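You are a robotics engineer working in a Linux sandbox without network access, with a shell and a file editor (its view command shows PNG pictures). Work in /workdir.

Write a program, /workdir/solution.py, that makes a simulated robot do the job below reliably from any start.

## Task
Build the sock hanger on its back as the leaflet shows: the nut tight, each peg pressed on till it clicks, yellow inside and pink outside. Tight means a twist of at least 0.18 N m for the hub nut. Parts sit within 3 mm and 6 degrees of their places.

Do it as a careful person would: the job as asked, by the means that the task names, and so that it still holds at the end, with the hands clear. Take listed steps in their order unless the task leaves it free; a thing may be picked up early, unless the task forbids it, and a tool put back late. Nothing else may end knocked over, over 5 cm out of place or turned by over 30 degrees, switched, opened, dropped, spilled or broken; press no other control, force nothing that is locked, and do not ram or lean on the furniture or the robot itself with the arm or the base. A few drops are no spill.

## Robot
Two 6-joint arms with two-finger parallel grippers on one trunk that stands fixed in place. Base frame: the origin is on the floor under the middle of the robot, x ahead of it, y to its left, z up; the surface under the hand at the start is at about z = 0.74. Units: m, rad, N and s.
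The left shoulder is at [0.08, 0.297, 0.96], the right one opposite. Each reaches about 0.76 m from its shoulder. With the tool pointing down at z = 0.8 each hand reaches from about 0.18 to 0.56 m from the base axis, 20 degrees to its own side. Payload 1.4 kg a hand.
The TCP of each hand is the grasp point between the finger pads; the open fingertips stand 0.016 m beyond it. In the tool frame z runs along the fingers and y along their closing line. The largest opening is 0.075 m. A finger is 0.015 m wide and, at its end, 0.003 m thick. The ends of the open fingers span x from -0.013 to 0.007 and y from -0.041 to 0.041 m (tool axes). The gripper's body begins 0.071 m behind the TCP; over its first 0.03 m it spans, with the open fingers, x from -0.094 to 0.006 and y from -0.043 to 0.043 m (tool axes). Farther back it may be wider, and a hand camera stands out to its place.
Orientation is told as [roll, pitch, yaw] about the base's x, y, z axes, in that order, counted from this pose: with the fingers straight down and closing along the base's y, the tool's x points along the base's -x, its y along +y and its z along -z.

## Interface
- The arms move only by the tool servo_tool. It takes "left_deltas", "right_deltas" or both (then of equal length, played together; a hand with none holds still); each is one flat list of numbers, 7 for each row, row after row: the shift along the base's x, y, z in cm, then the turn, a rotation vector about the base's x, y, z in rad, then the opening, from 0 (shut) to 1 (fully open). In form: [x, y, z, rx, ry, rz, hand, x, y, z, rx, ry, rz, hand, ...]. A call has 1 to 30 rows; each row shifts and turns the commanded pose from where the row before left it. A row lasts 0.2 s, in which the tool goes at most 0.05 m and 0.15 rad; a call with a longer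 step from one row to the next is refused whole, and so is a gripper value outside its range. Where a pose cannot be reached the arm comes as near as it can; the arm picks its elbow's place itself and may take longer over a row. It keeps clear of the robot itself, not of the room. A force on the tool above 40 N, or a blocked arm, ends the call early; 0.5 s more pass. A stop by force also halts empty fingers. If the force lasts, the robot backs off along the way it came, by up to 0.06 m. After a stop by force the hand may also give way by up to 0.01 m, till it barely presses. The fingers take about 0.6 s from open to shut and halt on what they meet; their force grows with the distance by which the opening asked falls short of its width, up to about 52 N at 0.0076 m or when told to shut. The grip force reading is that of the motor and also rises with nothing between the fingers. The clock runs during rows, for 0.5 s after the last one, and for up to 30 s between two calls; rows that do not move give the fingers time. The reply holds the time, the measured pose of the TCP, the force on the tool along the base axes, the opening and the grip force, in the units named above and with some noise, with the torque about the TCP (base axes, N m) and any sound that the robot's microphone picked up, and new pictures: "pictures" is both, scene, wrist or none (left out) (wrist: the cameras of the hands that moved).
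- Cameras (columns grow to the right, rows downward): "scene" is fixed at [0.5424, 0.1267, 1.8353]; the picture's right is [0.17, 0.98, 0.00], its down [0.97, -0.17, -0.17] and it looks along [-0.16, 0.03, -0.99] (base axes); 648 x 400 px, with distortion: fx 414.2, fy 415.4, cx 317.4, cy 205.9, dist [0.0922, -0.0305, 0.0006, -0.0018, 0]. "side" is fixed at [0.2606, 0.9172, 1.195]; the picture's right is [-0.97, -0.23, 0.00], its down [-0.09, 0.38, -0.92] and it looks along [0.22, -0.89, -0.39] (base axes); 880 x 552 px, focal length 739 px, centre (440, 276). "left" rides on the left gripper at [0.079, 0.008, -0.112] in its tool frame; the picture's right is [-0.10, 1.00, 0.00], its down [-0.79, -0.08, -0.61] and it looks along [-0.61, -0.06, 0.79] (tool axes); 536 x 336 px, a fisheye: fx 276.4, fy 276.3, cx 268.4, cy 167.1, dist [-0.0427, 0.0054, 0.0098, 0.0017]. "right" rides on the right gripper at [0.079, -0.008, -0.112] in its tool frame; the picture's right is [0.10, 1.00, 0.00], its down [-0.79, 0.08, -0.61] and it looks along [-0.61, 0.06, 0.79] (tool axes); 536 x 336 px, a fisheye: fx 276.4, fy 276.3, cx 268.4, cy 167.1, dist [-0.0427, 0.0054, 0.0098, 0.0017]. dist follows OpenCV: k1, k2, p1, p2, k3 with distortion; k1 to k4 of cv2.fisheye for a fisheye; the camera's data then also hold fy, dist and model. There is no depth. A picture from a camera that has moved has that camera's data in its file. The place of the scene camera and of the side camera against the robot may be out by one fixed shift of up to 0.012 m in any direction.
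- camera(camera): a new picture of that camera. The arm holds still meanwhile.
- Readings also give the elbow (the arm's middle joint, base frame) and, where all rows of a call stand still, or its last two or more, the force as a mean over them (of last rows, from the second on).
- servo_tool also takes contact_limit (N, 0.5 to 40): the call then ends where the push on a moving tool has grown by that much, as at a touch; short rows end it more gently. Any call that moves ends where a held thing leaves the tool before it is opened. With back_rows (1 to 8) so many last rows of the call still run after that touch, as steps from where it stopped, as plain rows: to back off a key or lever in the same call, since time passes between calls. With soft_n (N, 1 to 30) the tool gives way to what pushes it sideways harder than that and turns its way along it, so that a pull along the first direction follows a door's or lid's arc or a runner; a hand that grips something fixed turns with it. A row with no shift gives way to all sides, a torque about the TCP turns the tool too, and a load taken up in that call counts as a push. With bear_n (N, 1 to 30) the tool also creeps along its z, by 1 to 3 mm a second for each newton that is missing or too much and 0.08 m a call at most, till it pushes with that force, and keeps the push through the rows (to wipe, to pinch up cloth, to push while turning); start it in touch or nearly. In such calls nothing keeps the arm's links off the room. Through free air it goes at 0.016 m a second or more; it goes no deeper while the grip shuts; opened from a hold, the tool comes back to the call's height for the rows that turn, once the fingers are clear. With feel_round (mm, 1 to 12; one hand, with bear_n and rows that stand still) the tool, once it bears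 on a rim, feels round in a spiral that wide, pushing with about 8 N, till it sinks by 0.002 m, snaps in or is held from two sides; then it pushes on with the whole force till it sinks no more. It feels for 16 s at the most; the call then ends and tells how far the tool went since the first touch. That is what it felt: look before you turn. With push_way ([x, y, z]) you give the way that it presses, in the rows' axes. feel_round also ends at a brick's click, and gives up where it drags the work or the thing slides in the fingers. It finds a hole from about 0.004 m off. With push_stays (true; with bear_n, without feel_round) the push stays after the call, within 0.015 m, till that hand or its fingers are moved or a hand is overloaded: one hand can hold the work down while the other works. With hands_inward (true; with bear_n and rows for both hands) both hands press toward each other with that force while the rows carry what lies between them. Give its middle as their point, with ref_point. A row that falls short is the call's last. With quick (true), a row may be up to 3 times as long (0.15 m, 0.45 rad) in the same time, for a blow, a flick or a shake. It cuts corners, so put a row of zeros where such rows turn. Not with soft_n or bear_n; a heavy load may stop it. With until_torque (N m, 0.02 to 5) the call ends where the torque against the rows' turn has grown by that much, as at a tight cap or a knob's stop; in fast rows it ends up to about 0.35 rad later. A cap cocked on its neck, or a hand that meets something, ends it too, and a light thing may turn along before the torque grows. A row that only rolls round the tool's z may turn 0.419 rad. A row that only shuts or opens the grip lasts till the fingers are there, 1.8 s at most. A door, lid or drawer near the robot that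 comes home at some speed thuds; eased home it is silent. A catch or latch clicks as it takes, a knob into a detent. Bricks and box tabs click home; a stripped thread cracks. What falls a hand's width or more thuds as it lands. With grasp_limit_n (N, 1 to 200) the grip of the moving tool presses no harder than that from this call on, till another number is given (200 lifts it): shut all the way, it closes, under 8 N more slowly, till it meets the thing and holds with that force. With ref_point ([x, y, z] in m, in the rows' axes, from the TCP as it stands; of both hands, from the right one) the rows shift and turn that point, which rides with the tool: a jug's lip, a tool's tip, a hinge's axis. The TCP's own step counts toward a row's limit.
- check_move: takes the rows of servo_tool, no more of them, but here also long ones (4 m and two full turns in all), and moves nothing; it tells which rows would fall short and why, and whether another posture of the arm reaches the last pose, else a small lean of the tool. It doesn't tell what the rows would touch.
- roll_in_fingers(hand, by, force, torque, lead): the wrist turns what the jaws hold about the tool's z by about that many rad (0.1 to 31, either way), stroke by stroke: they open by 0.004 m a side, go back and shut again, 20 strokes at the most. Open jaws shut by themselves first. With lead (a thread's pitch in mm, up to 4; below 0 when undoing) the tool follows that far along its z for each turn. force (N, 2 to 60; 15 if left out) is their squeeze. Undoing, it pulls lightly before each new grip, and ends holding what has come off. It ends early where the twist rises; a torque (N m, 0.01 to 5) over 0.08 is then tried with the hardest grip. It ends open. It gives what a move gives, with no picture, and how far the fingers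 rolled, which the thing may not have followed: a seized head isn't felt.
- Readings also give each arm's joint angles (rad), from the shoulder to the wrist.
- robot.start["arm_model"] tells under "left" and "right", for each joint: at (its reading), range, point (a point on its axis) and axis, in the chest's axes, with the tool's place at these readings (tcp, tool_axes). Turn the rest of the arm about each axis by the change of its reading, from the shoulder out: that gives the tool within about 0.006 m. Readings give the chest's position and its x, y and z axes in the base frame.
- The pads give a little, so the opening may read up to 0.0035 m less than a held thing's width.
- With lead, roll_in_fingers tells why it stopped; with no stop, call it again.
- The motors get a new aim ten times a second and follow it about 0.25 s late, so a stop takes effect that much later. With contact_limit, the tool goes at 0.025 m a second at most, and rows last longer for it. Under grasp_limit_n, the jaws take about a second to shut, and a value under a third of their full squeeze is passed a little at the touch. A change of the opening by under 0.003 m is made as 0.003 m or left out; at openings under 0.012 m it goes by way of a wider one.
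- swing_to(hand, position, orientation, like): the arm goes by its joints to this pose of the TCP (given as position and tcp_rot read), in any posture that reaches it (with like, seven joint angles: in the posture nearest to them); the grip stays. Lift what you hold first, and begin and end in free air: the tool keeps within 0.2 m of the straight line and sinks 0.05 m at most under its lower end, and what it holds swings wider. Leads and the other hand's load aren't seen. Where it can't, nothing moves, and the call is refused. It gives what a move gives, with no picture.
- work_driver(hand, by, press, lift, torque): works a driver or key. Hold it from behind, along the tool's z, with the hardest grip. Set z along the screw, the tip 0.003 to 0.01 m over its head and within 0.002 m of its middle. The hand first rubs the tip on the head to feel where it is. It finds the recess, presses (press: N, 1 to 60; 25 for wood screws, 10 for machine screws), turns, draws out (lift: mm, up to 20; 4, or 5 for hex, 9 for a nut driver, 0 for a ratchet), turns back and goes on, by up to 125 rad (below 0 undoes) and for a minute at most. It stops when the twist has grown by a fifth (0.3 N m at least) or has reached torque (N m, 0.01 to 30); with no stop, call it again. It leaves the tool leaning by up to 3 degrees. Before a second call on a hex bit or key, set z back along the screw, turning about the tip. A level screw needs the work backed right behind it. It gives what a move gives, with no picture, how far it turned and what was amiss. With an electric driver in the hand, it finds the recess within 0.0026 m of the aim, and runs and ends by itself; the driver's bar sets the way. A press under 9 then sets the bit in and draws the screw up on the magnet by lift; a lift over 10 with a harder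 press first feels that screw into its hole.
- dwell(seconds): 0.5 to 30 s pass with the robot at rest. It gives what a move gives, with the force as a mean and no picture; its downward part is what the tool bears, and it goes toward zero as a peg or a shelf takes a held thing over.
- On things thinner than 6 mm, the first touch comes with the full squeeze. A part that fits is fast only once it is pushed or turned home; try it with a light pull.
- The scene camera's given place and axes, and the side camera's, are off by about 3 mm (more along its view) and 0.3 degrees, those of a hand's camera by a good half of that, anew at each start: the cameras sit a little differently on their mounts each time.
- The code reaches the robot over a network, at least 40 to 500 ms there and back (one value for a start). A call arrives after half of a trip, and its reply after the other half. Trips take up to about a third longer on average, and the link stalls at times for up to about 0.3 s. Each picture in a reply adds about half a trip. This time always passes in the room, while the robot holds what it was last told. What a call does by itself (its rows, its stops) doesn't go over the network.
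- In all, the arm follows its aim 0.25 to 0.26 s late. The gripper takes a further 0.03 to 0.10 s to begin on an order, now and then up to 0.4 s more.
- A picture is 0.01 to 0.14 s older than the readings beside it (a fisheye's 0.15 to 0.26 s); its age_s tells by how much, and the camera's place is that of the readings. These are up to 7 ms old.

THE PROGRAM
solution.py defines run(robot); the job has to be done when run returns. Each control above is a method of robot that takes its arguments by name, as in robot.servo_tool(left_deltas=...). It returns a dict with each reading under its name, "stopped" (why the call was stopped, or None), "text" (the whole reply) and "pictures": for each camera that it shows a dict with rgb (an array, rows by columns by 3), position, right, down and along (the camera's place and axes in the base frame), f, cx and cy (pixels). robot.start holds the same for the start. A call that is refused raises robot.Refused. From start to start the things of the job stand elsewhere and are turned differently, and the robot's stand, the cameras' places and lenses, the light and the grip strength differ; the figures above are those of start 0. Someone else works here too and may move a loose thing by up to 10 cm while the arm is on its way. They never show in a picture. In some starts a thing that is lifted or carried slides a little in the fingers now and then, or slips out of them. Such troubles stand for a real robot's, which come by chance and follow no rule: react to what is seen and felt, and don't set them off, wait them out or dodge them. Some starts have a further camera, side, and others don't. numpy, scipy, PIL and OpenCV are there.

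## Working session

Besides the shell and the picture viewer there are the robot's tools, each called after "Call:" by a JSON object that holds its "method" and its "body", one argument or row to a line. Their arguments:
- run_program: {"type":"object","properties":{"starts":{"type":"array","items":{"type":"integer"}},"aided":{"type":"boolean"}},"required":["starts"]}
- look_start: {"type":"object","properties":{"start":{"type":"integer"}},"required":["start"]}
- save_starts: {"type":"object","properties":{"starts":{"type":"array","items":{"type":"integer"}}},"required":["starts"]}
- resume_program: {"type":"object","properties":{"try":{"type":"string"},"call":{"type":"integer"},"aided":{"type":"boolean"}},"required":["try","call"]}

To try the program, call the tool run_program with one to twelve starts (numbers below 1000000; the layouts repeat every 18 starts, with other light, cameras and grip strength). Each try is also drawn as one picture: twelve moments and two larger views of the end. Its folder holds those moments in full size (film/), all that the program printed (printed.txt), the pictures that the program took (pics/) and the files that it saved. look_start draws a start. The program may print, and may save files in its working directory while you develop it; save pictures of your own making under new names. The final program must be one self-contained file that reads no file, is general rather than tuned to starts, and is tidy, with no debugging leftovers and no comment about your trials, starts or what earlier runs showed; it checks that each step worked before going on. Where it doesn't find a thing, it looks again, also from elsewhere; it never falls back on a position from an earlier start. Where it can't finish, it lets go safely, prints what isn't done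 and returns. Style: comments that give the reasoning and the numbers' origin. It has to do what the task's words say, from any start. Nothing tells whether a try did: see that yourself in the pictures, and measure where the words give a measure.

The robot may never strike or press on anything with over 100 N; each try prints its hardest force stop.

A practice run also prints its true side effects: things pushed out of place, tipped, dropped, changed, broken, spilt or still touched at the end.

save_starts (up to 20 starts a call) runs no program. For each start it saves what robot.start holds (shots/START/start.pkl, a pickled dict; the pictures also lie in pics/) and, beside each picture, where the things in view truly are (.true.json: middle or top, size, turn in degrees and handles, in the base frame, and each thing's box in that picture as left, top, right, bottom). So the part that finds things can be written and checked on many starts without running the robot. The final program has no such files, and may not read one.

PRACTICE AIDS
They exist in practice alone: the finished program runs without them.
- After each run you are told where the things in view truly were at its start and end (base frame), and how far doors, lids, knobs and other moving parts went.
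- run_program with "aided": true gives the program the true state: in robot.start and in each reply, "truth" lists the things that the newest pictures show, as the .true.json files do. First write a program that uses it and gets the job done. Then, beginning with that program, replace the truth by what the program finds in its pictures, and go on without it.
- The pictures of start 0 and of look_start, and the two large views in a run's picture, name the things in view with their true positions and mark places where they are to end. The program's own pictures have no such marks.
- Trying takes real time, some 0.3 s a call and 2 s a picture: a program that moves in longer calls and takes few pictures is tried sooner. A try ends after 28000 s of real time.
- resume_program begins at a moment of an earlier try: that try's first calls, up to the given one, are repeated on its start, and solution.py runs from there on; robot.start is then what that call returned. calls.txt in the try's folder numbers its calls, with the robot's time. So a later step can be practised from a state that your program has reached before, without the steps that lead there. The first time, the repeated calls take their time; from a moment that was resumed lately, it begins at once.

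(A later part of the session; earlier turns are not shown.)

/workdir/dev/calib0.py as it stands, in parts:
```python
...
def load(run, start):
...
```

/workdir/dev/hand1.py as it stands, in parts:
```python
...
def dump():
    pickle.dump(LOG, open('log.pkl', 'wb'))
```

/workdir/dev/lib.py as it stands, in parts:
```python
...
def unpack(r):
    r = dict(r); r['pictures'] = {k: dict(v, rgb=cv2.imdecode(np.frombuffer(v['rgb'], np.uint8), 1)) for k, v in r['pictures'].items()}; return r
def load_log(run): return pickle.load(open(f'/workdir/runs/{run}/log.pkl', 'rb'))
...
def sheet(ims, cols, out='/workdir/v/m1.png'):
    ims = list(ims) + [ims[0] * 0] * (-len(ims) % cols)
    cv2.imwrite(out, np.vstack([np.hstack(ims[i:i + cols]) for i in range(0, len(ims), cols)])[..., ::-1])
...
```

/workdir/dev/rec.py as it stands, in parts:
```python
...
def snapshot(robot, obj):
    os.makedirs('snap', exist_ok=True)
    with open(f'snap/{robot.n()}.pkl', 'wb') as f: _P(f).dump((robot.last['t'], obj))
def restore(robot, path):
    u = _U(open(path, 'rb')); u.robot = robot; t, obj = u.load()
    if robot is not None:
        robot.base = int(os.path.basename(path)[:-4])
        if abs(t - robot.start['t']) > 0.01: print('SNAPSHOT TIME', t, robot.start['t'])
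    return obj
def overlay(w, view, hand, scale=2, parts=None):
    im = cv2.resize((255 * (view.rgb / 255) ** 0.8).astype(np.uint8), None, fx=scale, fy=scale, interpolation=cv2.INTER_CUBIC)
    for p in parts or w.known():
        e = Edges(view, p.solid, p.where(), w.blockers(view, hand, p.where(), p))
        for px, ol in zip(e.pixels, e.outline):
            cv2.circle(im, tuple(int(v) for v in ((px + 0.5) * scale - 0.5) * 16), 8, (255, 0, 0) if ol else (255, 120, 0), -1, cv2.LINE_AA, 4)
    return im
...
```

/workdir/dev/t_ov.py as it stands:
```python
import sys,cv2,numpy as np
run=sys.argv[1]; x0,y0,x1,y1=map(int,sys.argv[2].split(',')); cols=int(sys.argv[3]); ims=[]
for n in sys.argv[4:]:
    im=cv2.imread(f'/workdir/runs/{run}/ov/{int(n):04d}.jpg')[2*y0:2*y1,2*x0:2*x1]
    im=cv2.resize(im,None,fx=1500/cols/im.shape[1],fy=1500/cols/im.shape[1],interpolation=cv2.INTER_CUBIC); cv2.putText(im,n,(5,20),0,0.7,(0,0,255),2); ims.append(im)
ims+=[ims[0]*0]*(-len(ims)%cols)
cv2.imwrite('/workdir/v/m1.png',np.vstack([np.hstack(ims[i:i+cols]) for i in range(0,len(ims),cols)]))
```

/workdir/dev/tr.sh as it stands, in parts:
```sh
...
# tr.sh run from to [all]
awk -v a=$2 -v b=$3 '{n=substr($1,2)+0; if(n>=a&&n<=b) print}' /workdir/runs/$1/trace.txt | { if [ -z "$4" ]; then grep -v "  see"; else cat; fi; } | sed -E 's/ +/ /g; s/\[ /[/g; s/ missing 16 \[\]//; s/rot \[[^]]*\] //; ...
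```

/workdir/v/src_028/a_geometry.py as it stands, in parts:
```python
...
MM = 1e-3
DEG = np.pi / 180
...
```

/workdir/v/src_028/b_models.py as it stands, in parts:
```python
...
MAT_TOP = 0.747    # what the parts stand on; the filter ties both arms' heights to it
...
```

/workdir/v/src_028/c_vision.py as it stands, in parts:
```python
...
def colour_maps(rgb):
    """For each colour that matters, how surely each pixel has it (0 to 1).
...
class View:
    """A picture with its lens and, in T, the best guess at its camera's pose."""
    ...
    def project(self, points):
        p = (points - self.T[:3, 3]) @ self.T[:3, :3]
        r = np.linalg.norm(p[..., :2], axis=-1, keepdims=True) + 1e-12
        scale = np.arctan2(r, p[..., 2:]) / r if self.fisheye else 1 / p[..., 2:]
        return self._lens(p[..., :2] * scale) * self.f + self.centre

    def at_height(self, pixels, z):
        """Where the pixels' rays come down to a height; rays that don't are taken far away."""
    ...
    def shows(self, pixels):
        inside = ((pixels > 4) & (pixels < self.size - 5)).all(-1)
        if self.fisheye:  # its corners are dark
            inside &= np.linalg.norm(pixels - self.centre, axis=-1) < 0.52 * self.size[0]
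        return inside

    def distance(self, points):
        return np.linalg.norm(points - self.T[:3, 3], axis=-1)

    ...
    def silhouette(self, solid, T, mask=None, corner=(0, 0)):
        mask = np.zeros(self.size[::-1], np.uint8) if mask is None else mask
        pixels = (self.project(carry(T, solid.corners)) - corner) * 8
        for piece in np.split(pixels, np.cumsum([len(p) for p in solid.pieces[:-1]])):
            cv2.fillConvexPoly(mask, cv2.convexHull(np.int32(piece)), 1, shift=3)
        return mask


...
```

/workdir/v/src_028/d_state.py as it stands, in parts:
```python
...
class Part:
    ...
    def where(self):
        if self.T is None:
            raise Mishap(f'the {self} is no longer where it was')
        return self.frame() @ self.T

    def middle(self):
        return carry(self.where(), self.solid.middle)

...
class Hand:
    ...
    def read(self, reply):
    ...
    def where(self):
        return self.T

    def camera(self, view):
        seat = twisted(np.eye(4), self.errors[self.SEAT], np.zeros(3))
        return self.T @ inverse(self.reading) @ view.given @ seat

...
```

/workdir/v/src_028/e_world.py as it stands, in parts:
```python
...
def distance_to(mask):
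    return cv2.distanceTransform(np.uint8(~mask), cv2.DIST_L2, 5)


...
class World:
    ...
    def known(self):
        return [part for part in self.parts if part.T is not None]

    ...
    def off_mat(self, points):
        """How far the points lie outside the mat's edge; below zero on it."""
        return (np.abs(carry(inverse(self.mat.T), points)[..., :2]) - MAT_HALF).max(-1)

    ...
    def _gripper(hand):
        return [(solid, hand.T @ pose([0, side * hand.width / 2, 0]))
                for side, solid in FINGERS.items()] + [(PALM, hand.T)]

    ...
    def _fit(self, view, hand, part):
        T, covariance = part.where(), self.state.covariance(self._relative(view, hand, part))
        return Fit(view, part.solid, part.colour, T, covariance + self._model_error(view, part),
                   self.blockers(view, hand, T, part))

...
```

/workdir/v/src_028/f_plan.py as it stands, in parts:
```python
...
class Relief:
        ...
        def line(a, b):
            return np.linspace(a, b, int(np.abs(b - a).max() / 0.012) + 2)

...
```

```bash
cd /workdir/dev; cat > tt.sh <<'EOF'
#!/bin/bash
# tt.sh run from to [see]
grep -v "inhand\|gauge${4:+XXX}$([ -z "$4" ] && echo '\|  see')" /workdir/runs/$1/trace.txt | sed -E 's/ +/ /g; s/\[ /[/g; s/rot \[[^]]*\] //; s/ \{\}//g; s/ missing 16 \[\]//; s/\.[0-9][0-9]([] ])/\1/g' | awk -v a=$2 -v b=$3 '{n=substr($1,2)+0; if(n>=a&&n<=b) print}' | cut -c1-${W:-150}
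EOF
sed -i 's/; s\/\\.\[0-9\]\[0-9\](\[\] \])\/\\1\/g//' tt.sh; chmod +x tt.sh; ./tt.sh 028_start12 50 112 see | head -24;  ./tt.sh 028_start12 468 500 | head -14; python - <<'EOF'
import pickle, numpy as np
log = pickle.load(open('/workdir/runs/028_start12/log.pkl','rb'))
for i in [*range(478,490)]:
    n,kw,r = log[i]; h='left'
    print(i, len(kw.get(h+'_deltas',[]))//7, r[h+'_position'], r[h+'_tcp_rot'], r[h+'_width'], r[h+'_wrist_force'], np.round(np.reshape(kw.get(h+'_deltas',[]),(-1,7))[:, :3].sum(0),1), r[h+'_joint angles'])
EOF
```

```text
[54 t125] see left 0.2s warm:1.0/0.92 thub:1.0/0.72 thook:0.5/0.74
[54 t125] look_at [0.42 0.28 0.76] 0.21
[56 t130] see left 2.2s warm:0.8/0.94 ypeg:1.0/0.82 warm:0.9/0.93 ppeg:1.0/0.73 ppeg:0.4/0.76 ypeg:1.0/0.86 wdisc:1.0/0.71 thub:1.0/0.74 rnut:1.0/0.83
[56 t130] take white arm left cost 0.8 at [353.04 277.19 746.96] yaw -0 tilt 0 lean 0 w 13 to [437.65 -26.68 746.99] yaw -136 tilt 0
[58 t133] see left 0.8s warm:1.0/0.93 ypeg:0.6/0.83 warm:0.9/0.89 ppeg:1.0/0.63 ypeg:0.6/0.89 wdisc:0.6/0.67 thub:1.0/0.69 rnut:0.9/0.69
[60 t136] see left 1.7s warm:1.0/0.96 ypeg:1.0/0.77 warm:0.6/0.94 ppeg:1.0/0.67 ppeg:0.2/0.70 ypeg:0.5/0.88 wdisc:0.2/0.39 rnut:0.6/0.59 thub:0.7/0.77
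[65 t147] see left 1.6s warm*:0.5/0.94 warm:0.8/0.75 warm:0.8/0.71 thook:1.0/0.69 ppeg:0.9/0.79 ypeg:0.5/0.80 ypeg:0.8/0.49 thub:0.4/0.37
[65 t147] MISHAP the hanger is not clearly seen
[66 t150] put_down white arm [294.05 249.49 740. ] yaw -91 tilt 0
[72 t161] see left 1.9s warm:1.0/0.87 warm:1.0/0.93 warm:0.2/0.58 wdisc:0.2/0.58
[72 t161] take white arm left cost 0.8 at [353.13 227.23 746.96] yaw -0 tilt 0 lean 0 w 13 to [437.71 -26.46 747. ] yaw -136 tilt 0
[74 t167] see left 0.8s warm:1.0/0.86 ypeg:1.0/0.81 ppeg:0.4/0.68 ppeg:1.0/0.58 ypeg:0.9/0.81 wdisc:0.4/0.47 thub:1.0/0.70 rnut:1.0/0.78 warm:0.2/0.88
[76 t170] see left 0.7s warm:1.0/0.91 ypeg:1.0/0.85 ppeg:0.5/0.74 ypeg:0.8/0.87 thub:1.0/0.70 ppeg:0.8/0.59 rnut:1.0/0.83
[81 t180] see left 0.2s warm*:0.4/0.94 warm:0.8/0.73 warm:0.8/0.71 thook:1.0/0.70 ypeg:0.4/0.76 ppeg:0.9/0.76 ypeg:0.8/0.46 thub:0.4/0.38 warm:0.4/0.5
[81 t180] MISHAP the hanger is not clearly seen
[82 t181] put_down white arm [333.77 405.65 747. ] yaw -71 tilt 0
[88 t194] see left 0.5s ppeg:1.0/0.69 warm:1.0/0.92 ypeg:0.3/0.94 ypeg:1.0/0.71 ppeg:0.6/0.86 wdisc:0.3/0.74 rnut:0.8/0.86
[88 t194] take white arm left cost 0.8 at [299.72 52.9 739.98] yaw -92 tilt 0 lean 0 w 13 to [437.84 -26.43 747.01] yaw -136 tilt 0
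[90 t200] see left 0.2s warm:1.0/0.91 thub:1.0/0.73 thook:0.6/0.74
[94 t204] see left 0.9s warm:1.0/0.93 thub:1.0/0.70 thook:0.6/0.76
[102 t213] see left 0.3s warm*:0.4/0.97 warm:0.8/0.80 thook:1.0/0.67 ypeg:0.5/0.89 ppeg:0.9/0.79 ypeg:0.8/0.47 ppeg:0.1/0.78 thub:0.4/0.41 warm:0.4/0.
[102 t213] MISHAP the hanger is not clearly seen
[103 t214] put_down white arm [297.07 -10.04 740. ] yaw -91 tilt 0
[109 t225] see left 0.5s warm:1.0/0.92 warm:0.2/0.80 thook:1.0/0.75 thub:0.5/0.68
[480 t835] stroke left 3.5 lean 17 False None z 1.3 [6.21 0.98 -0.86 0. -0.05] [3.1, 2.7, 0.0, 3.2, -0.8]
[482 t842] MISHAP the left arm was stopped: stopped in row 16 (left hand): the force on the tool passed its limit at 40 N (the readings are from after
[484 t845] MISHAP the left arm was stopped: stopped in row 3 (left hand): the force on the tool passed its limit at 40 N (the readings are from after 
[486 t848] MISHAP the left arm was stopped: stopped in row 2 (left hand): the force on the tool passed its limit at 40 N (the readings are from after 
[488 t850] MISHAP the left arm was stopped: stopped in row 2 (left hand): the force on the tool passed its limit at 40 N (the readings are from after 
[490 t852] MISHAP the left arm was stopped: stopped in row 2 (left hand): the force on the tool passed its limit at 40 N (the readings are from after 
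[492 t854] MISHAP the left arm was stopped: stopped in row 2 (left hand): the force on the tool passed its limit at 40 N (the readings are from after 
[494 t856] look_at [0.47 -0.02 0.77] 0.3
[496 t860] REGAIN [468.62 -20.84 746.94] yaw -93 tilt 0 -> [419.09 7.29 747. ] yaw -96 tilt 0
[498 t865] REGAIN [421.9 7. 746.99] yaw -97 tilt 0 -> [466.96 -18.86 747. ] yaw -94 tilt 0
478 25 [0.4757, -0.0382, 0.8038] [0.134, -0.302, -2.333] 0.0246 [-2.5, 4.5, 17.8] [0.7 0.9 0. ] [0.667, 1.103, 0.0, 0.831, 1.096, 1.26, -1.63]
479 2 [0.4737, -0.0374, 0.7911] [0.119, -0.307, -2.339] 0.0366 [0.7, -0.4, 3.5] [ 0. -0.  0.] [0.665, 1.129, 0.0, 0.831, 1.089, 1.255, -1.641]
480 1 [0.474, -0.0379, 0.7973] [0.122, -0.306, -2.344] 0.0368 [2.2, -1.7, -2.2] [0. 0. 1.] [0.667, 1.122, 0.0, 0.819, 1.105, 1.255, -1.644]
481 16 [0.4535, -0.0326, 0.8512] [-0.03, -0.197, -0.66] 0.0547 [-7.8, 6.1, -3.3] [-4.3  2.6  5.3] [0.691, 1.141, 0.0, 0.571, 1.232, 1.548, 0.031]
482 16 [0.5004, -0.079, 0.8564] [-0.292, -0.222, 1.021] 0.0547 [1.8, -1.9, 0.3] [ 3.7 -3.5 -2.5] [0.71, 1.169, 0.0, 0.524, 1.189, 1.827, 1.665]
483 2 [0.4949, -0.0741, 0.848] [-0.255, -0.229, 1.014] 0.0667 [2.4, -2.7, -2.2] [ 0.1 -0.1  0. ] [0.71, 1.178, 0.0, 0.532, 1.208, 1.829, 1.667]
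484 3 [0.5025, -0.0811, 0.8813] [-0.334, -0.217, 1.031] 0.0667 [5.3, -6.0, -0.1] [-0.5  0.4  3.9] [0.712, 1.121, 0.0, 0.532, 1.185, 1.831, 1.667]
485 2 [0.4979, -0.0771, 0.8705] [-0.297, -0.223, 1.023] 0.0747 [5.9, -4.9, 0.4] [ 0.1 -0.1  0. ] [0.712, 1.138, 0.0, 0.531, 1.208, 1.831, 1.667]
486 2 [0.5019, -0.0799, 0.8869] [-0.333, -0.218, 1.031] 0.0747 [4.1, -4.4, -1.0] [-0.4  0.3  2.4] [0.71, 1.115, 0.0, 0.52, 1.204, 1.831, 1.665]
487 2 [0.5019, -0.0803, 0.888] [-0.339, -0.217, 1.031] 0.0747 [-24.1, 22.2, -10.0] [ 0.1 -0.1  0. ] [0.712, 1.11, 0.0, 0.527, 1.197, 1.831, 1.667]
488 2 [0.4999, -0.0785, 0.8851] [-0.325, -0.218, 1.03] 0.0747 [5.7, -5.0, 0.5] [-0.3  0.2  1.8] [0.71, 1.112, 0.0, 0.529, 1.206, 1.831, 1.667]
489 2 [0.5027, -0.0808, 0.887] [-0.339, -0.216, 1.033] 0.0747 [-6.3, 5.8, -1.3] [ 0.1 -0.1  0. ] [0.71, 1.115, 0.0, 0.518, 1.199, 1.831, 1.667]
```

```bash
cd /workdir/dev; grep REGAIN ../runs/028*/trace.txt | sed -E 's/ +/ /g; s/.*028_start//; s/\/trace.txt//' | cut -c1-120; python t_ov.py 028_start12 0,0,536,300 3 65 294 496
```

```text
12:[496 t860] REGAIN [468.62 -20.84 746.94] yaw -93 tilt 0 -> [419.09 7.29 747. ] yaw -96 tilt 0
12:[498 t865] REGAIN [421.9 7. 746.99] yaw -97 tilt 0 -> [466.96 -18.86 747. ] yaw -94 tilt 0
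13:[372 t720] REGAIN [347.37 -99.18 746.81] yaw 87 tilt 0 -> [345.88 -99.24 747. ] yaw 92 tilt 0
13:[439 t856] REGAIN [346.68 -98.63 746.95] yaw 95 tilt 0 -> [346.4 -99.4 747. ] yaw 100 tilt 0
13:[466 t910] REGAIN [348.2 -97.4 746.97] yaw 99 tilt 0 -> [351.2 -99.14 747. ] yaw 103 tilt 0
5:[538 t974] REGAIN [515.39 106.22 746.72] yaw 7 tilt 0 -> [511.88 104.63 747. ] yaw 12 tilt 0
7:[385 t674] REGAIN [ 449.82 -138.77 746.88] yaw 88 tilt 0 -> [ 447.61 -142.36 747. ] yaw 91 tilt 0
8:[372 t778] REGAIN [455.57 -71.19 746.9 ] yaw 83 tilt 0 -> [458.07 -75.01 747. ] yaw 88 tilt 0
8:[384 t796] REGAIN [457.95 -74.87 747. ] yaw 88 tilt 0 -> [454.17 -74.4 747. ] yaw 91 tilt 0
8:[445 t910] REGAIN [459.02 -74.9 747.02] yaw 87 tilt 0 -> [457.13 -73.94 747. ] yaw 91 tilt 0
9:[417 t909] REGAIN [388.77 -13.26 746.87] yaw 86 tilt 0 -> [391.72 -14.18 747. ] yaw 91 tilt 0
```

View /workdir/v/m1.png

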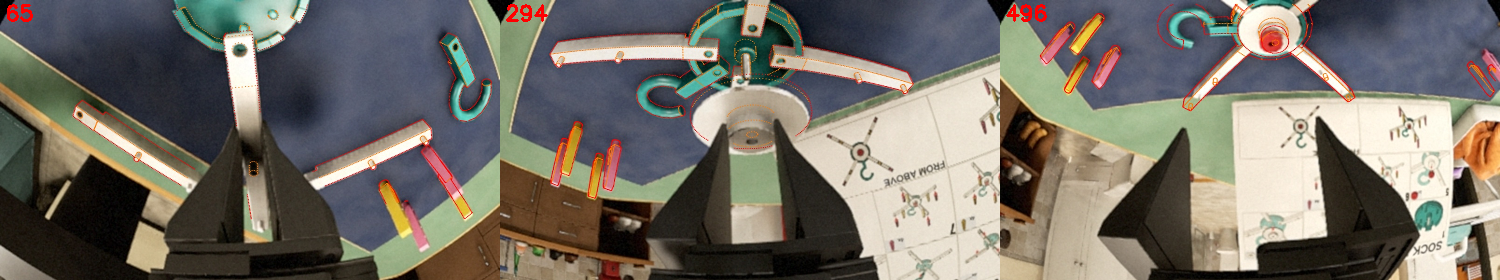

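```bash
cd /workdir/dev; W=220 ./tt.sh 028_start12 476 503 see | grep -v MISHAP; python - <<'EOF'
import pickle, numpy as np
log = pickle.load(open('/workdir/runs/028_start12/log.pkl','rb'))
for i in [*range(492,499)]:
    n,kw,r = log[i]; h='left' if 'left_deltas' in kw else 'right'
    hub=[t['centre'] for t in r.get('truth',[]) if t['name']=='hanger hub']
    print(i, h, len(kw.get(h+'_deltas',[]))//7, r[h+'_position'], r[h+'_tcp_rot'], r[h+'_wrist_force'], hub, [(p['position'], p.get('age_s')) for p in r['pictures'].values()])
EOF
python t_ov.py 028_start12 100,0,440,200 2 294 496
```

```text
[480 t835] stroke left 3.5 lean 17 False None z 1.3 [6.21 0.98 -0.86 0. -0.05] [3.1, 2.7, 0.0, 3.2, -0.8]
[494 t856] look_at [0.47 -0.02 0.77] 0.3
[496 t860] REGAIN [468.62 -20.84 746.94] yaw -93 tilt 0 -> [419.09 7.29 747. ] yaw -96 tilt 0
[496 t860] see left 1.9s wdisc:0.8/0.43 warm:0.8/0.55 thook:0.8/0.25 warm:0.8/0.62 ypeg:1.0/0.83 ppeg:1.0/0.61 ppeg:1.0/0.85 rnut:1.0/0.41 ypeg:1.0/0.75 thub:0.4/0.24
[498 t865] REGAIN [421.9 7. 746.99] yaw -97 tilt 0 -> [466.96 -18.86 747. ] yaw -94 tilt 0
[498 t865] see left 1.1s thub:0.6/0.75 wdisc:0.9/0.78 warm:0.7/0.85 warm:0.8/0.83 rnut:0.8/0.86 thook:0.5/0.73 warm:0.3/0.90
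492 left 2 [0.5007, -0.0799, 0.8922] [-0.337, -0.217, 1.031] [-3.5, 3.2, -4.9] [[0.475, -0.02, 0.766]] []
493 left 2 [0.502, -0.0805, 0.8984] [-0.356, -0.214, 1.035] [-6.8, 6.4, -0.1] [[0.475, -0.02, 0.766]] []
494 left 1 [0.502, -0.0805, 0.9075] [-0.365, -0.213, 1.037] [-30.0, 26.8, -14.4] [[0.475, -0.02, 0.766]] []
495 left 9 [0.3956, -0.0434, 0.9363] [-0.094, -0.419, 0.035] [2.9, -3.2, 0.6] [[0.475, -0.02, 0.766]] []
496 left 1 [0.3964, -0.0445, 0.9368] [-0.097, -0.421, 0.036] [2.2, -3.2, 1.5] [[0.475, -0.02, 0.766]] [(array([ 0.2782, -0.0304,  1.0055]), 0.166)]
497 left 10 [0.4256, -0.0113, 0.8242] [-0.126, 0.023, 1.038] [-0.9, 0.9, 1.0] [[0.475, -0.02, 0.766]] []
498 left 1 [0.4256, -0.0112, 0.8242] [-0.126, 0.023, 1.038] [-1.5, 1.7, 0.2] [[0.475, -0.02, 0.766]] [(array([ 0.3676, -0.0661,  0.9364]), 0.191)]
```

View /workdir/v/m1.png

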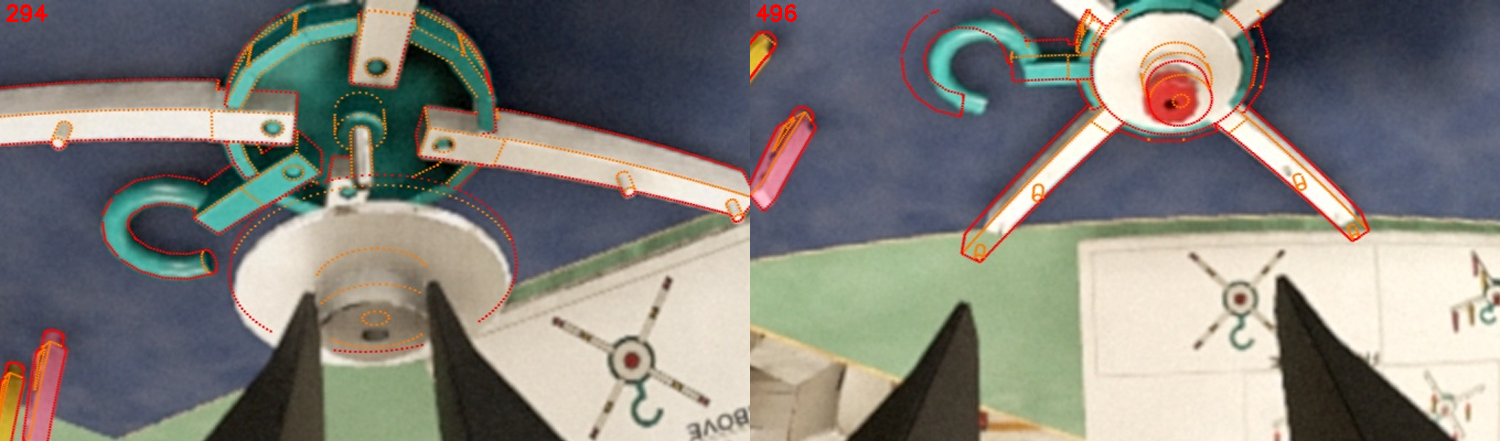

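```bash
cd /workdir/dev; ls ../runs/028_start12/snap | sed 's/.pkl//' | sort -n | awk '$1>380 && $1<520' | tr '\n' ' '; cat > /tmp/t5.py <<'EOF'
import sys; sys.path.insert(0,'/workdir/dev')
from lib import *
log = load_log('028_start12')
job = restore(None, '/workdir/runs/028_start12/snap/496.pkl'); w = job.world; h = w.hands[0]
print('errors after', h.errors[:6]/DEG, h.errors[6:9]/MM, h.errors[9:12]/DEG, h.errors[12:15]/MM, h.errors[15:18]/DEG)
for p in w.known(): print(p, p.middle()/MM)
EOF
python /tmp/t5.py 2>&1 | head -8;  sed -i 's/496.pkl/'$(ls ../runs/028_start12/snap | sed 's/.pkl//' | sort -n | awk '$1<490' | tail -1)'.pkl/' /tmp/t5.py; python /tmp/t5.py 2>&1 | head -4
```

```text
496 507 errors after [-0.19  1.53 -0.69  7.39  0.51 -0.23] [19.1  -0.12 -7.81] [-0.41 -1.17  0.01] [-0.28  0.02  0.47] [ 0.04 -0.04  0.02]
teal hub [421.87   7.   766.24]
white arm [482.73 -61.26 758.94]
white arm [489.8   68.33 758.91]
white arm [350.09 -49.75 758.99]
white arm [362.46  76.56 758.97]
teal hook [412.74 -64.09 755.33]
white disc [421.59   7.26 770.23]
errors after [-0.19  1.51 -0.68  7.44  0.56 -0.19] [19.54 -0.37 -8.01] [-0.41 -1.16  0.01] [ 0.39  0.41 -0.87] [ 0.06 -0.01  0.11]
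teal hub [461.5  -11.46 766.17]
white arm [525.7  -76.78 758.95]
white arm [526.85  52.59 758.76]
```

```bash
cd /workdir/dev; cat > /tmp/t5.py <<'EOF'
import sys; sys.path.insert(0,'/workdir/dev')
from lib import *
log = load_log('028_start12')
job = restore(None, '/workdir/runs/028_start12/snap/496.pkl'); w = job.world; h = w.hands[0]
v = View(unpack(log[496][2])['pictures']['left']); print(v.T); v.T = h.camera(v); print(v.T)
print(w.mat.T)
for p in w.known()[:12]: print(p, p.middle()/MM, v.project(p.middle()), [t['centre'] for t in log[496][2]['truth'] if np.linalg.norm(t['centre']-p.middle())<0.03][:1])
print(v.project(np.array([0.469,-0.02,0.783])))
cv2.imwrite('/workdir/v/m1.png', overlay(w, v, h)[:400, :, ::-1])
EOF
python /tmp/t5.py
```

```text
[[ 0.09  0.47  0.88  0.28]
 [ 0.99 -0.   -0.11 -0.03]
 [-0.05  0.89 -0.46  1.01]
 [ 0.    0.    0.    1.  ]]
[[ 0.09  0.53  0.85  0.29]
 [ 0.99 -0.09 -0.05 -0.02]
 [ 0.05  0.85 -0.53  1.  ]
 [ 0.    0.    0.    1.  ]]
[[ 1.   -0.    0.    0.46]
 [ 0.    1.    0.    0.05]
 [ 0.    0.    1.    0.75]
 [ 0.    0.    0.    1.  ]]
teal hub [421.87   7.   766.24] [291.66  31.58] []
white arm [482.73 -61.26 758.94] [232.59  80.31] []
white arm [489.8   68.33 758.91] [344.99  75.82] []
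white arm [350.09 -49.75 758.99] [220.57 -30.56] []
white arm [362.46  76.56 758.97] [363.5 -25.4] []
teal hook [412.74 -64.09 755.33] [217.89  27.17] [[0.406, -0.08, 0.759]]
white disc [421.59   7.26 770.23] [292.41  33.28] []
red nut [422.     6.84 784.92] [293.86  41.33] []
yellow peg [413.13 338.23 780.58] [533.64  52.15] [[0.421, 0.335, 0.78]]
yellow peg [473.36 398.62 780.52] [536.11  86.09] [[0.481, 0.395, 0.78]]
yellow peg [ 435.95 -251.91  754.66] [81.36 80.01] []
yellow peg [ 372.29 -180.62  780.5 ] [93.58 34.64] []
[268.92  80.42]
```

View /workdir/v/m1.png

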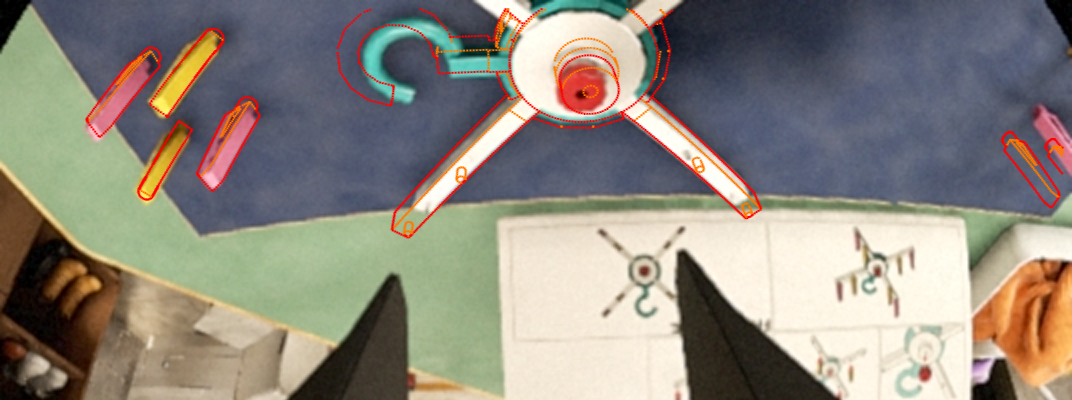

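```bash
cd /workdir/dev; cat > t_frames.py <<'EOF'
"""Mat support in every hand picture, with the arm errors of the nearest snapshot."""
from lib import *
import os
for run in sys.argv[1:]:
    log = load_log(run); snaps = sorted(int(f[:-4]) for f in os.listdir(f'/workdir/runs/{run}/snap')); cur = None; out = []; sup = []
    for i, (n, kw, r) in enumerate(log):
        if i <= snaps[0] or not r['pictures'] or n == 'camera': continue
        s = max(k for k in snaps if k < i)
        if s != cur: cur = s; w = restore(None, f'/workdir/runs/{run}/snap/{s}.pkl').world
        r = unpack(r); h = w.hands['right' in r['pictures']]; h.read(r); v = View(r['pictures'][h.name]); v.T = h.camera(v)
        f = w._fit(v, h, w.mat); sup.append(f.support)
        if f.support < 0.5: out.append(f'{i}:{f.seen:.2f}/{f.support:.2f}')
    print(run, len(sup), np.percentile(sup, [5, 25, 50]), *out[:25])
EOF
(python t_frames.py 028_start12 028_start0 028_start2 028_start4 028_start5 028_start7 > /tmp/f1.txt & python t_frames.py 028_start8 028_start9 028_start10 028_start11 028_start13 028_start15 > /tmp/f2.txt; wait); cat /tmp/f1.txt /tmp/f2.txt
```

```text
028_start12 202 [0.48 0.53 0.57] 40:0.48/0.48 65:0.16/0.48 81:0.18/0.49 90:0.19/0.49 94:0.10/0.40 109:0.19/0.50 144:0.31/0.43 147:0.13/0.40 195:0.25/0.49 210:0.37/0.47 213:0.16/0.49 218:0.34/0.50 221:0.29/0.44 230:0.21/0.47 232:0.20/0.49 301:0.50/0.49 496:0.45/0.05 768:0.34/0.49 791:0.37/0.44 803:0.37/0.44 815:0.36/0.44
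028_start0 149 [0.64 0.7  0.74]
028_start2 132 [0.68 0.76 0.81]
028_start4 301 [0.47 0.54 0.6 ] 52:0.35/0.50 54:0.32/0.37 63:0.39/0.46 70:0.27/0.50 99:0.44/0.46 102:0.37/0.45 150:0.51/0.47 153:0.47/0.41 166:0.12/0.44 170:0.44/0.43 173:0.39/0.41 175:0.45/0.41 177:0.40/0.42 187:0.23/0.40 203:0.21/0.42 241:0.17/0.45 272:0.19/0.41 280:0.16/0.50 310:0.24/0.50 314:0.19/0.47 324:0.21/0.38 334:0.18/0.50 406:0.72/0.49 412:0.61/0.48 447:0.25/0.48
028_start5 143 [0.66 0.73 0.78]
028_start7 132 [0.74 0.81 0.85]
028_start8 146 [0.47 0.52 0.56] 49:0.18/0.47 54:0.23/0.44 81:0.23/0.49 95:0.43/0.48 98:0.34/0.41 107:0.30/0.47 116:0.29/0.47 121:0.35/0.45 148:0.13/0.50 183:0.39/0.48 210:0.39/0.50 221:0.38/0.48 228:0.39/0.48 395:0.19/0.46 415:0.16/0.47 422:0.18/0.46 661:0.31/0.49 670:0.31/0.49 782:0.28/0.49
028_start9 120 [0.61 0.67 0.7 ]
028_start10 125 [0.68 0.75 0.78]
028_start11 146 [0.51 0.64 0.8 ] 109:0.14/0.50 124:0.34/0.48 145:0.15/0.48 205:0.42/0.47 815:0.32/0.50
028_start13 217 [0.67 0.72 0.78]
028_start15 162 [0.62 0.69 0.76]
```

```bash
cd /workdir/dev; cat > t_col.py <<'EOF'
from lib import *
import os
data = {}
for run in sys.argv[1:]:
    log = load_log(run); snaps = sorted(int(f[:-4]) for f in os.listdir(f'/workdir/runs/{run}/snap'))
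    for s in snaps[:26]:
        r = log[s][2]
        if not r['pictures'] or log[s][0] == 'camera': continue
        w = restore(None, f'/workdir/runs/{run}/snap/{s}.pkl').world; r = unpack(r); h = w.hands['right' in r['pictures']]
        v = View(r['pictures'][h.name]); v.T = h.camera(v); rgb = r['pictures'][h.name]['rgb']
        grip = np.zeros(v.size[::-1], np.uint8)
        for solid, T in w._gripper(h): v.silhouette(solid, T, grip)
        ok = (distance_to(grip > 0) > 4) & v.shows(v.pixels)
        parts = [p for p in w.known() if v.distance(p.middle()) < 0.35]
        sil = {p: v.silhouette(p.solid, p.where()) for p in w.known()}; total = sum(sil.values())
        for p in parts:
            m = (cv2.erode(np.uint8((sil[p] > 0) & (total == 1)), np.ones((5, 5))) > 0) & ok
            if m.sum() > 30 and w._fit(v, h, p).support > 0.35: data.setdefault((run[9:], h.name[0], p.colour), []).append(rgb[m][::3])
        ground = v.at_height(v.pixels, MAT_TOP); off = w.off_mat(ground); free = ok & (distance_to(total > 0) > 8) & (v.distance(ground) < 0.4)
        data.setdefault((run[9:], h.name[0], 'blue'), []).append(rgb[free & (off < -0.01)][::60])
        data.setdefault((run[9:], h.name[0], 'green'), []).append(rgb[free & (off > 0.012) & (off < 0.035) & (ground[..., 0] < w.mat.T[0, 3]) & (np.abs(ground[..., 1] - w.mat.T[1, 3]) < 0.2)][::10])
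pickle.dump({k: np.vstack(v) for k, v in data.items()}, open(f'/workdir/v/col_{sys.argv[1]}.pkl', 'wb'))
EOF
(python t_col.py 028_start12 028_start0 028_start2 028_start4 028_start5 028_start7 & python t_col.py 028_start8 028_start9 028_start10 028_start11 028_start13 028_start15; wait)
cat > t_col2.py <<'EOF'
from lib import *
D = {}
for f in glob.glob('/workdir/v/col_*.pkl'): D.update(pickle.load(open(f, 'rb')))
names = ['yellow', 'pink', 'red', 'white', 'teal', 'blue', 'green']
blur = cv2.GaussianBlur; cv2.GaussianBlur = lambda a, *k: a
R = {k: colour_maps(v[None]) for k, v in D.items() if len(v) > 100}
for c in names:
    own = sorted((R[k][c].mean(), k[0] + k[1]) for k in R if k[2] == c)
    conf = sorted([(R[k][c].mean(), k[0] + k[1] + ':' + k[2]) for k in R if k[2] != c])[::-1]
    print(c, 'own', *[f'{n}:{v:.2f}' for v, n in own[:6]], f'median {own[len(own) // 2][0]:.2f}', '| false', *[f'{n}:{v:.2f}' for v, n in conf[:4]])
if len(sys.argv) > 1:
    import matplotlib; matplotlib.use('Agg'); import matplotlib.pyplot as plt
    fig, ax = plt.subplots(1, 2, figsize=(15, 6.5))
    for k, v in D.items():
        v = v[::max(1, len(v) // 250)].astype(float); L = np.log(v + 6); hot = v[:, 0] > 232
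        for a, m in zip(ax, (~hot, hot)): a.scatter((L[:, 0] - L[:, 1])[m], (L[:, 2] - L[:, 1])[m], s=2, c=dict(white='k', yellow='gold', pink='magenta').get(k[2], k[2]))
    for a in ax: a.grid(); a.set_xlim(-1.5, 2); a.set_ylim(-2.6, 1)
    ax[1].set_xlim(-0.2, 1.2); ax[1].set_ylim(-2, 0.6); plt.tight_layout(); plt.savefig('/workdir/v/m1.png', dpi=90)
EOF
python t_col2.py x 2>&1 | tail -9
```

```text
white own 11r:0.90 10r:0.90 12r:0.90 7r:0.92 5r:0.92 13r:0.94 median 0.97 | false 11l:red:0.45 8l:green:0.30 8l:blue:0.15 5l:green:0.15
teal own 2r:0.78 0l:0.81 10l:0.81 2l:0.82 0r:0.83 11r:0.84 median 0.87 | false 12r:yellow:0.00 2r:yellow:0.00 15r:yellow:0.00 11l:blue:0.00
blue own 8l:0.83 12r:0.85 12l:0.86 4l:0.90 11r:0.91 8r:0.91 median 0.98 | false 4r:white:0.02 9l:white:0.01 11l:white:0.01 4l:pink:0.00
green own 8l:0.52 5l:0.85 8r:0.88 9l:0.91 2r:0.94 7l:0.94 median 0.99 | false 12r:teal:0.03 8r:teal:0.03 0r:teal:0.02 2r:teal:0.02
Traceback (most recent call last):
  File "/workdir/dev/t_col2.py", line 12, in <module>
    import matplotlib; matplotlib.use('Agg'); import matplotlib.pyplot as plt
    ^^^^^^^^^^^^^^^^^
ModuleNotFoundError: No module named 'matplotlib'
```

```bash
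cd /workdir/dev; python - <<'EOF'
s = open('t_col2.py').read(); s = s[:s.index('if len(sys.argv) > 1:')] + '''if len(sys.argv) > 1:
    ims = []
    for hot, (u0, u1, v0, v1) in ((0, (-1.5, 2, -2.6, 1)), (1, (-0.2, 1.2, -2, 0.6))):
        im = np.full((600, 700, 3), 255, np.uint8); px = lambda u, v: (np.int32((u - u0) / (u1 - u0) * 700), np.int32((v1 - v) / (v1 - v0) * 600))
        for g in np.arange(-3, 3, 0.2 if hot else 0.5):
            x, y = px(g, g); cv2.line(im, (int(x), 0), (int(x), 600), (220,) * 3); cv2.line(im, (0, int(y)), (700, int(y)), (220,) * 3)
            cv2.putText(im, f'{g:.1f}', (int(x), 595), 0, 0.4, (0, 0, 0)); cv2.putText(im, f'{g:.1f}', (0, int(y)), 0, 0.4, (0, 0, 0))
        for k, v in D.items():
            v = v[::max(1, len(v) // 500)].astype(float); v = v[((v[:, 0] > 225) == hot) & (v.max(1) > 40)]; L = np.log(v + 6); x, y = px(L[:, 0] - L[:, 1], L[:, 2] - L[:, 1])
            im[y.clip(0, 599), x.clip(0, 699)] = dict(white=(0, 0, 0), yellow=(200, 160, 0), pink=(255, 0, 255), red=(255, 0, 0), teal=(0, 170, 170), blue=(0, 0, 255), green=(0, 160, 0))[k[2]]
        ims.append(im)
    sheet(ims, 2)
'''
open('t_col2.py', 'w').write(s)
EOF
python t_col2.py x | head -3
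```

```text
yellow own 9r:0.69 4l:0.74 13r:0.80 8l:0.81 13l:0.81 2l:0.90 median 0.94 | false 9r:pink:0.04 9r:blue:0.00 9l:blue:0.00 15r:teal:0.00
pink own 4l:0.65 8l:0.66 11r:0.68 9r:0.69 11l:0.74 12l:0.82 median 0.92 | false 11l:red:0.02 12l:red:0.02 9l:red:0.02 2l:red:0.02
red own 11l:0.32 9l:0.39 4l:0.78 12l:0.96 2l:0.97 8l:0.99 median 0.97 | false 11r:pink:0.25 12l:pink:0.14 9r:pink:0.13 11l:pink:0.11
```

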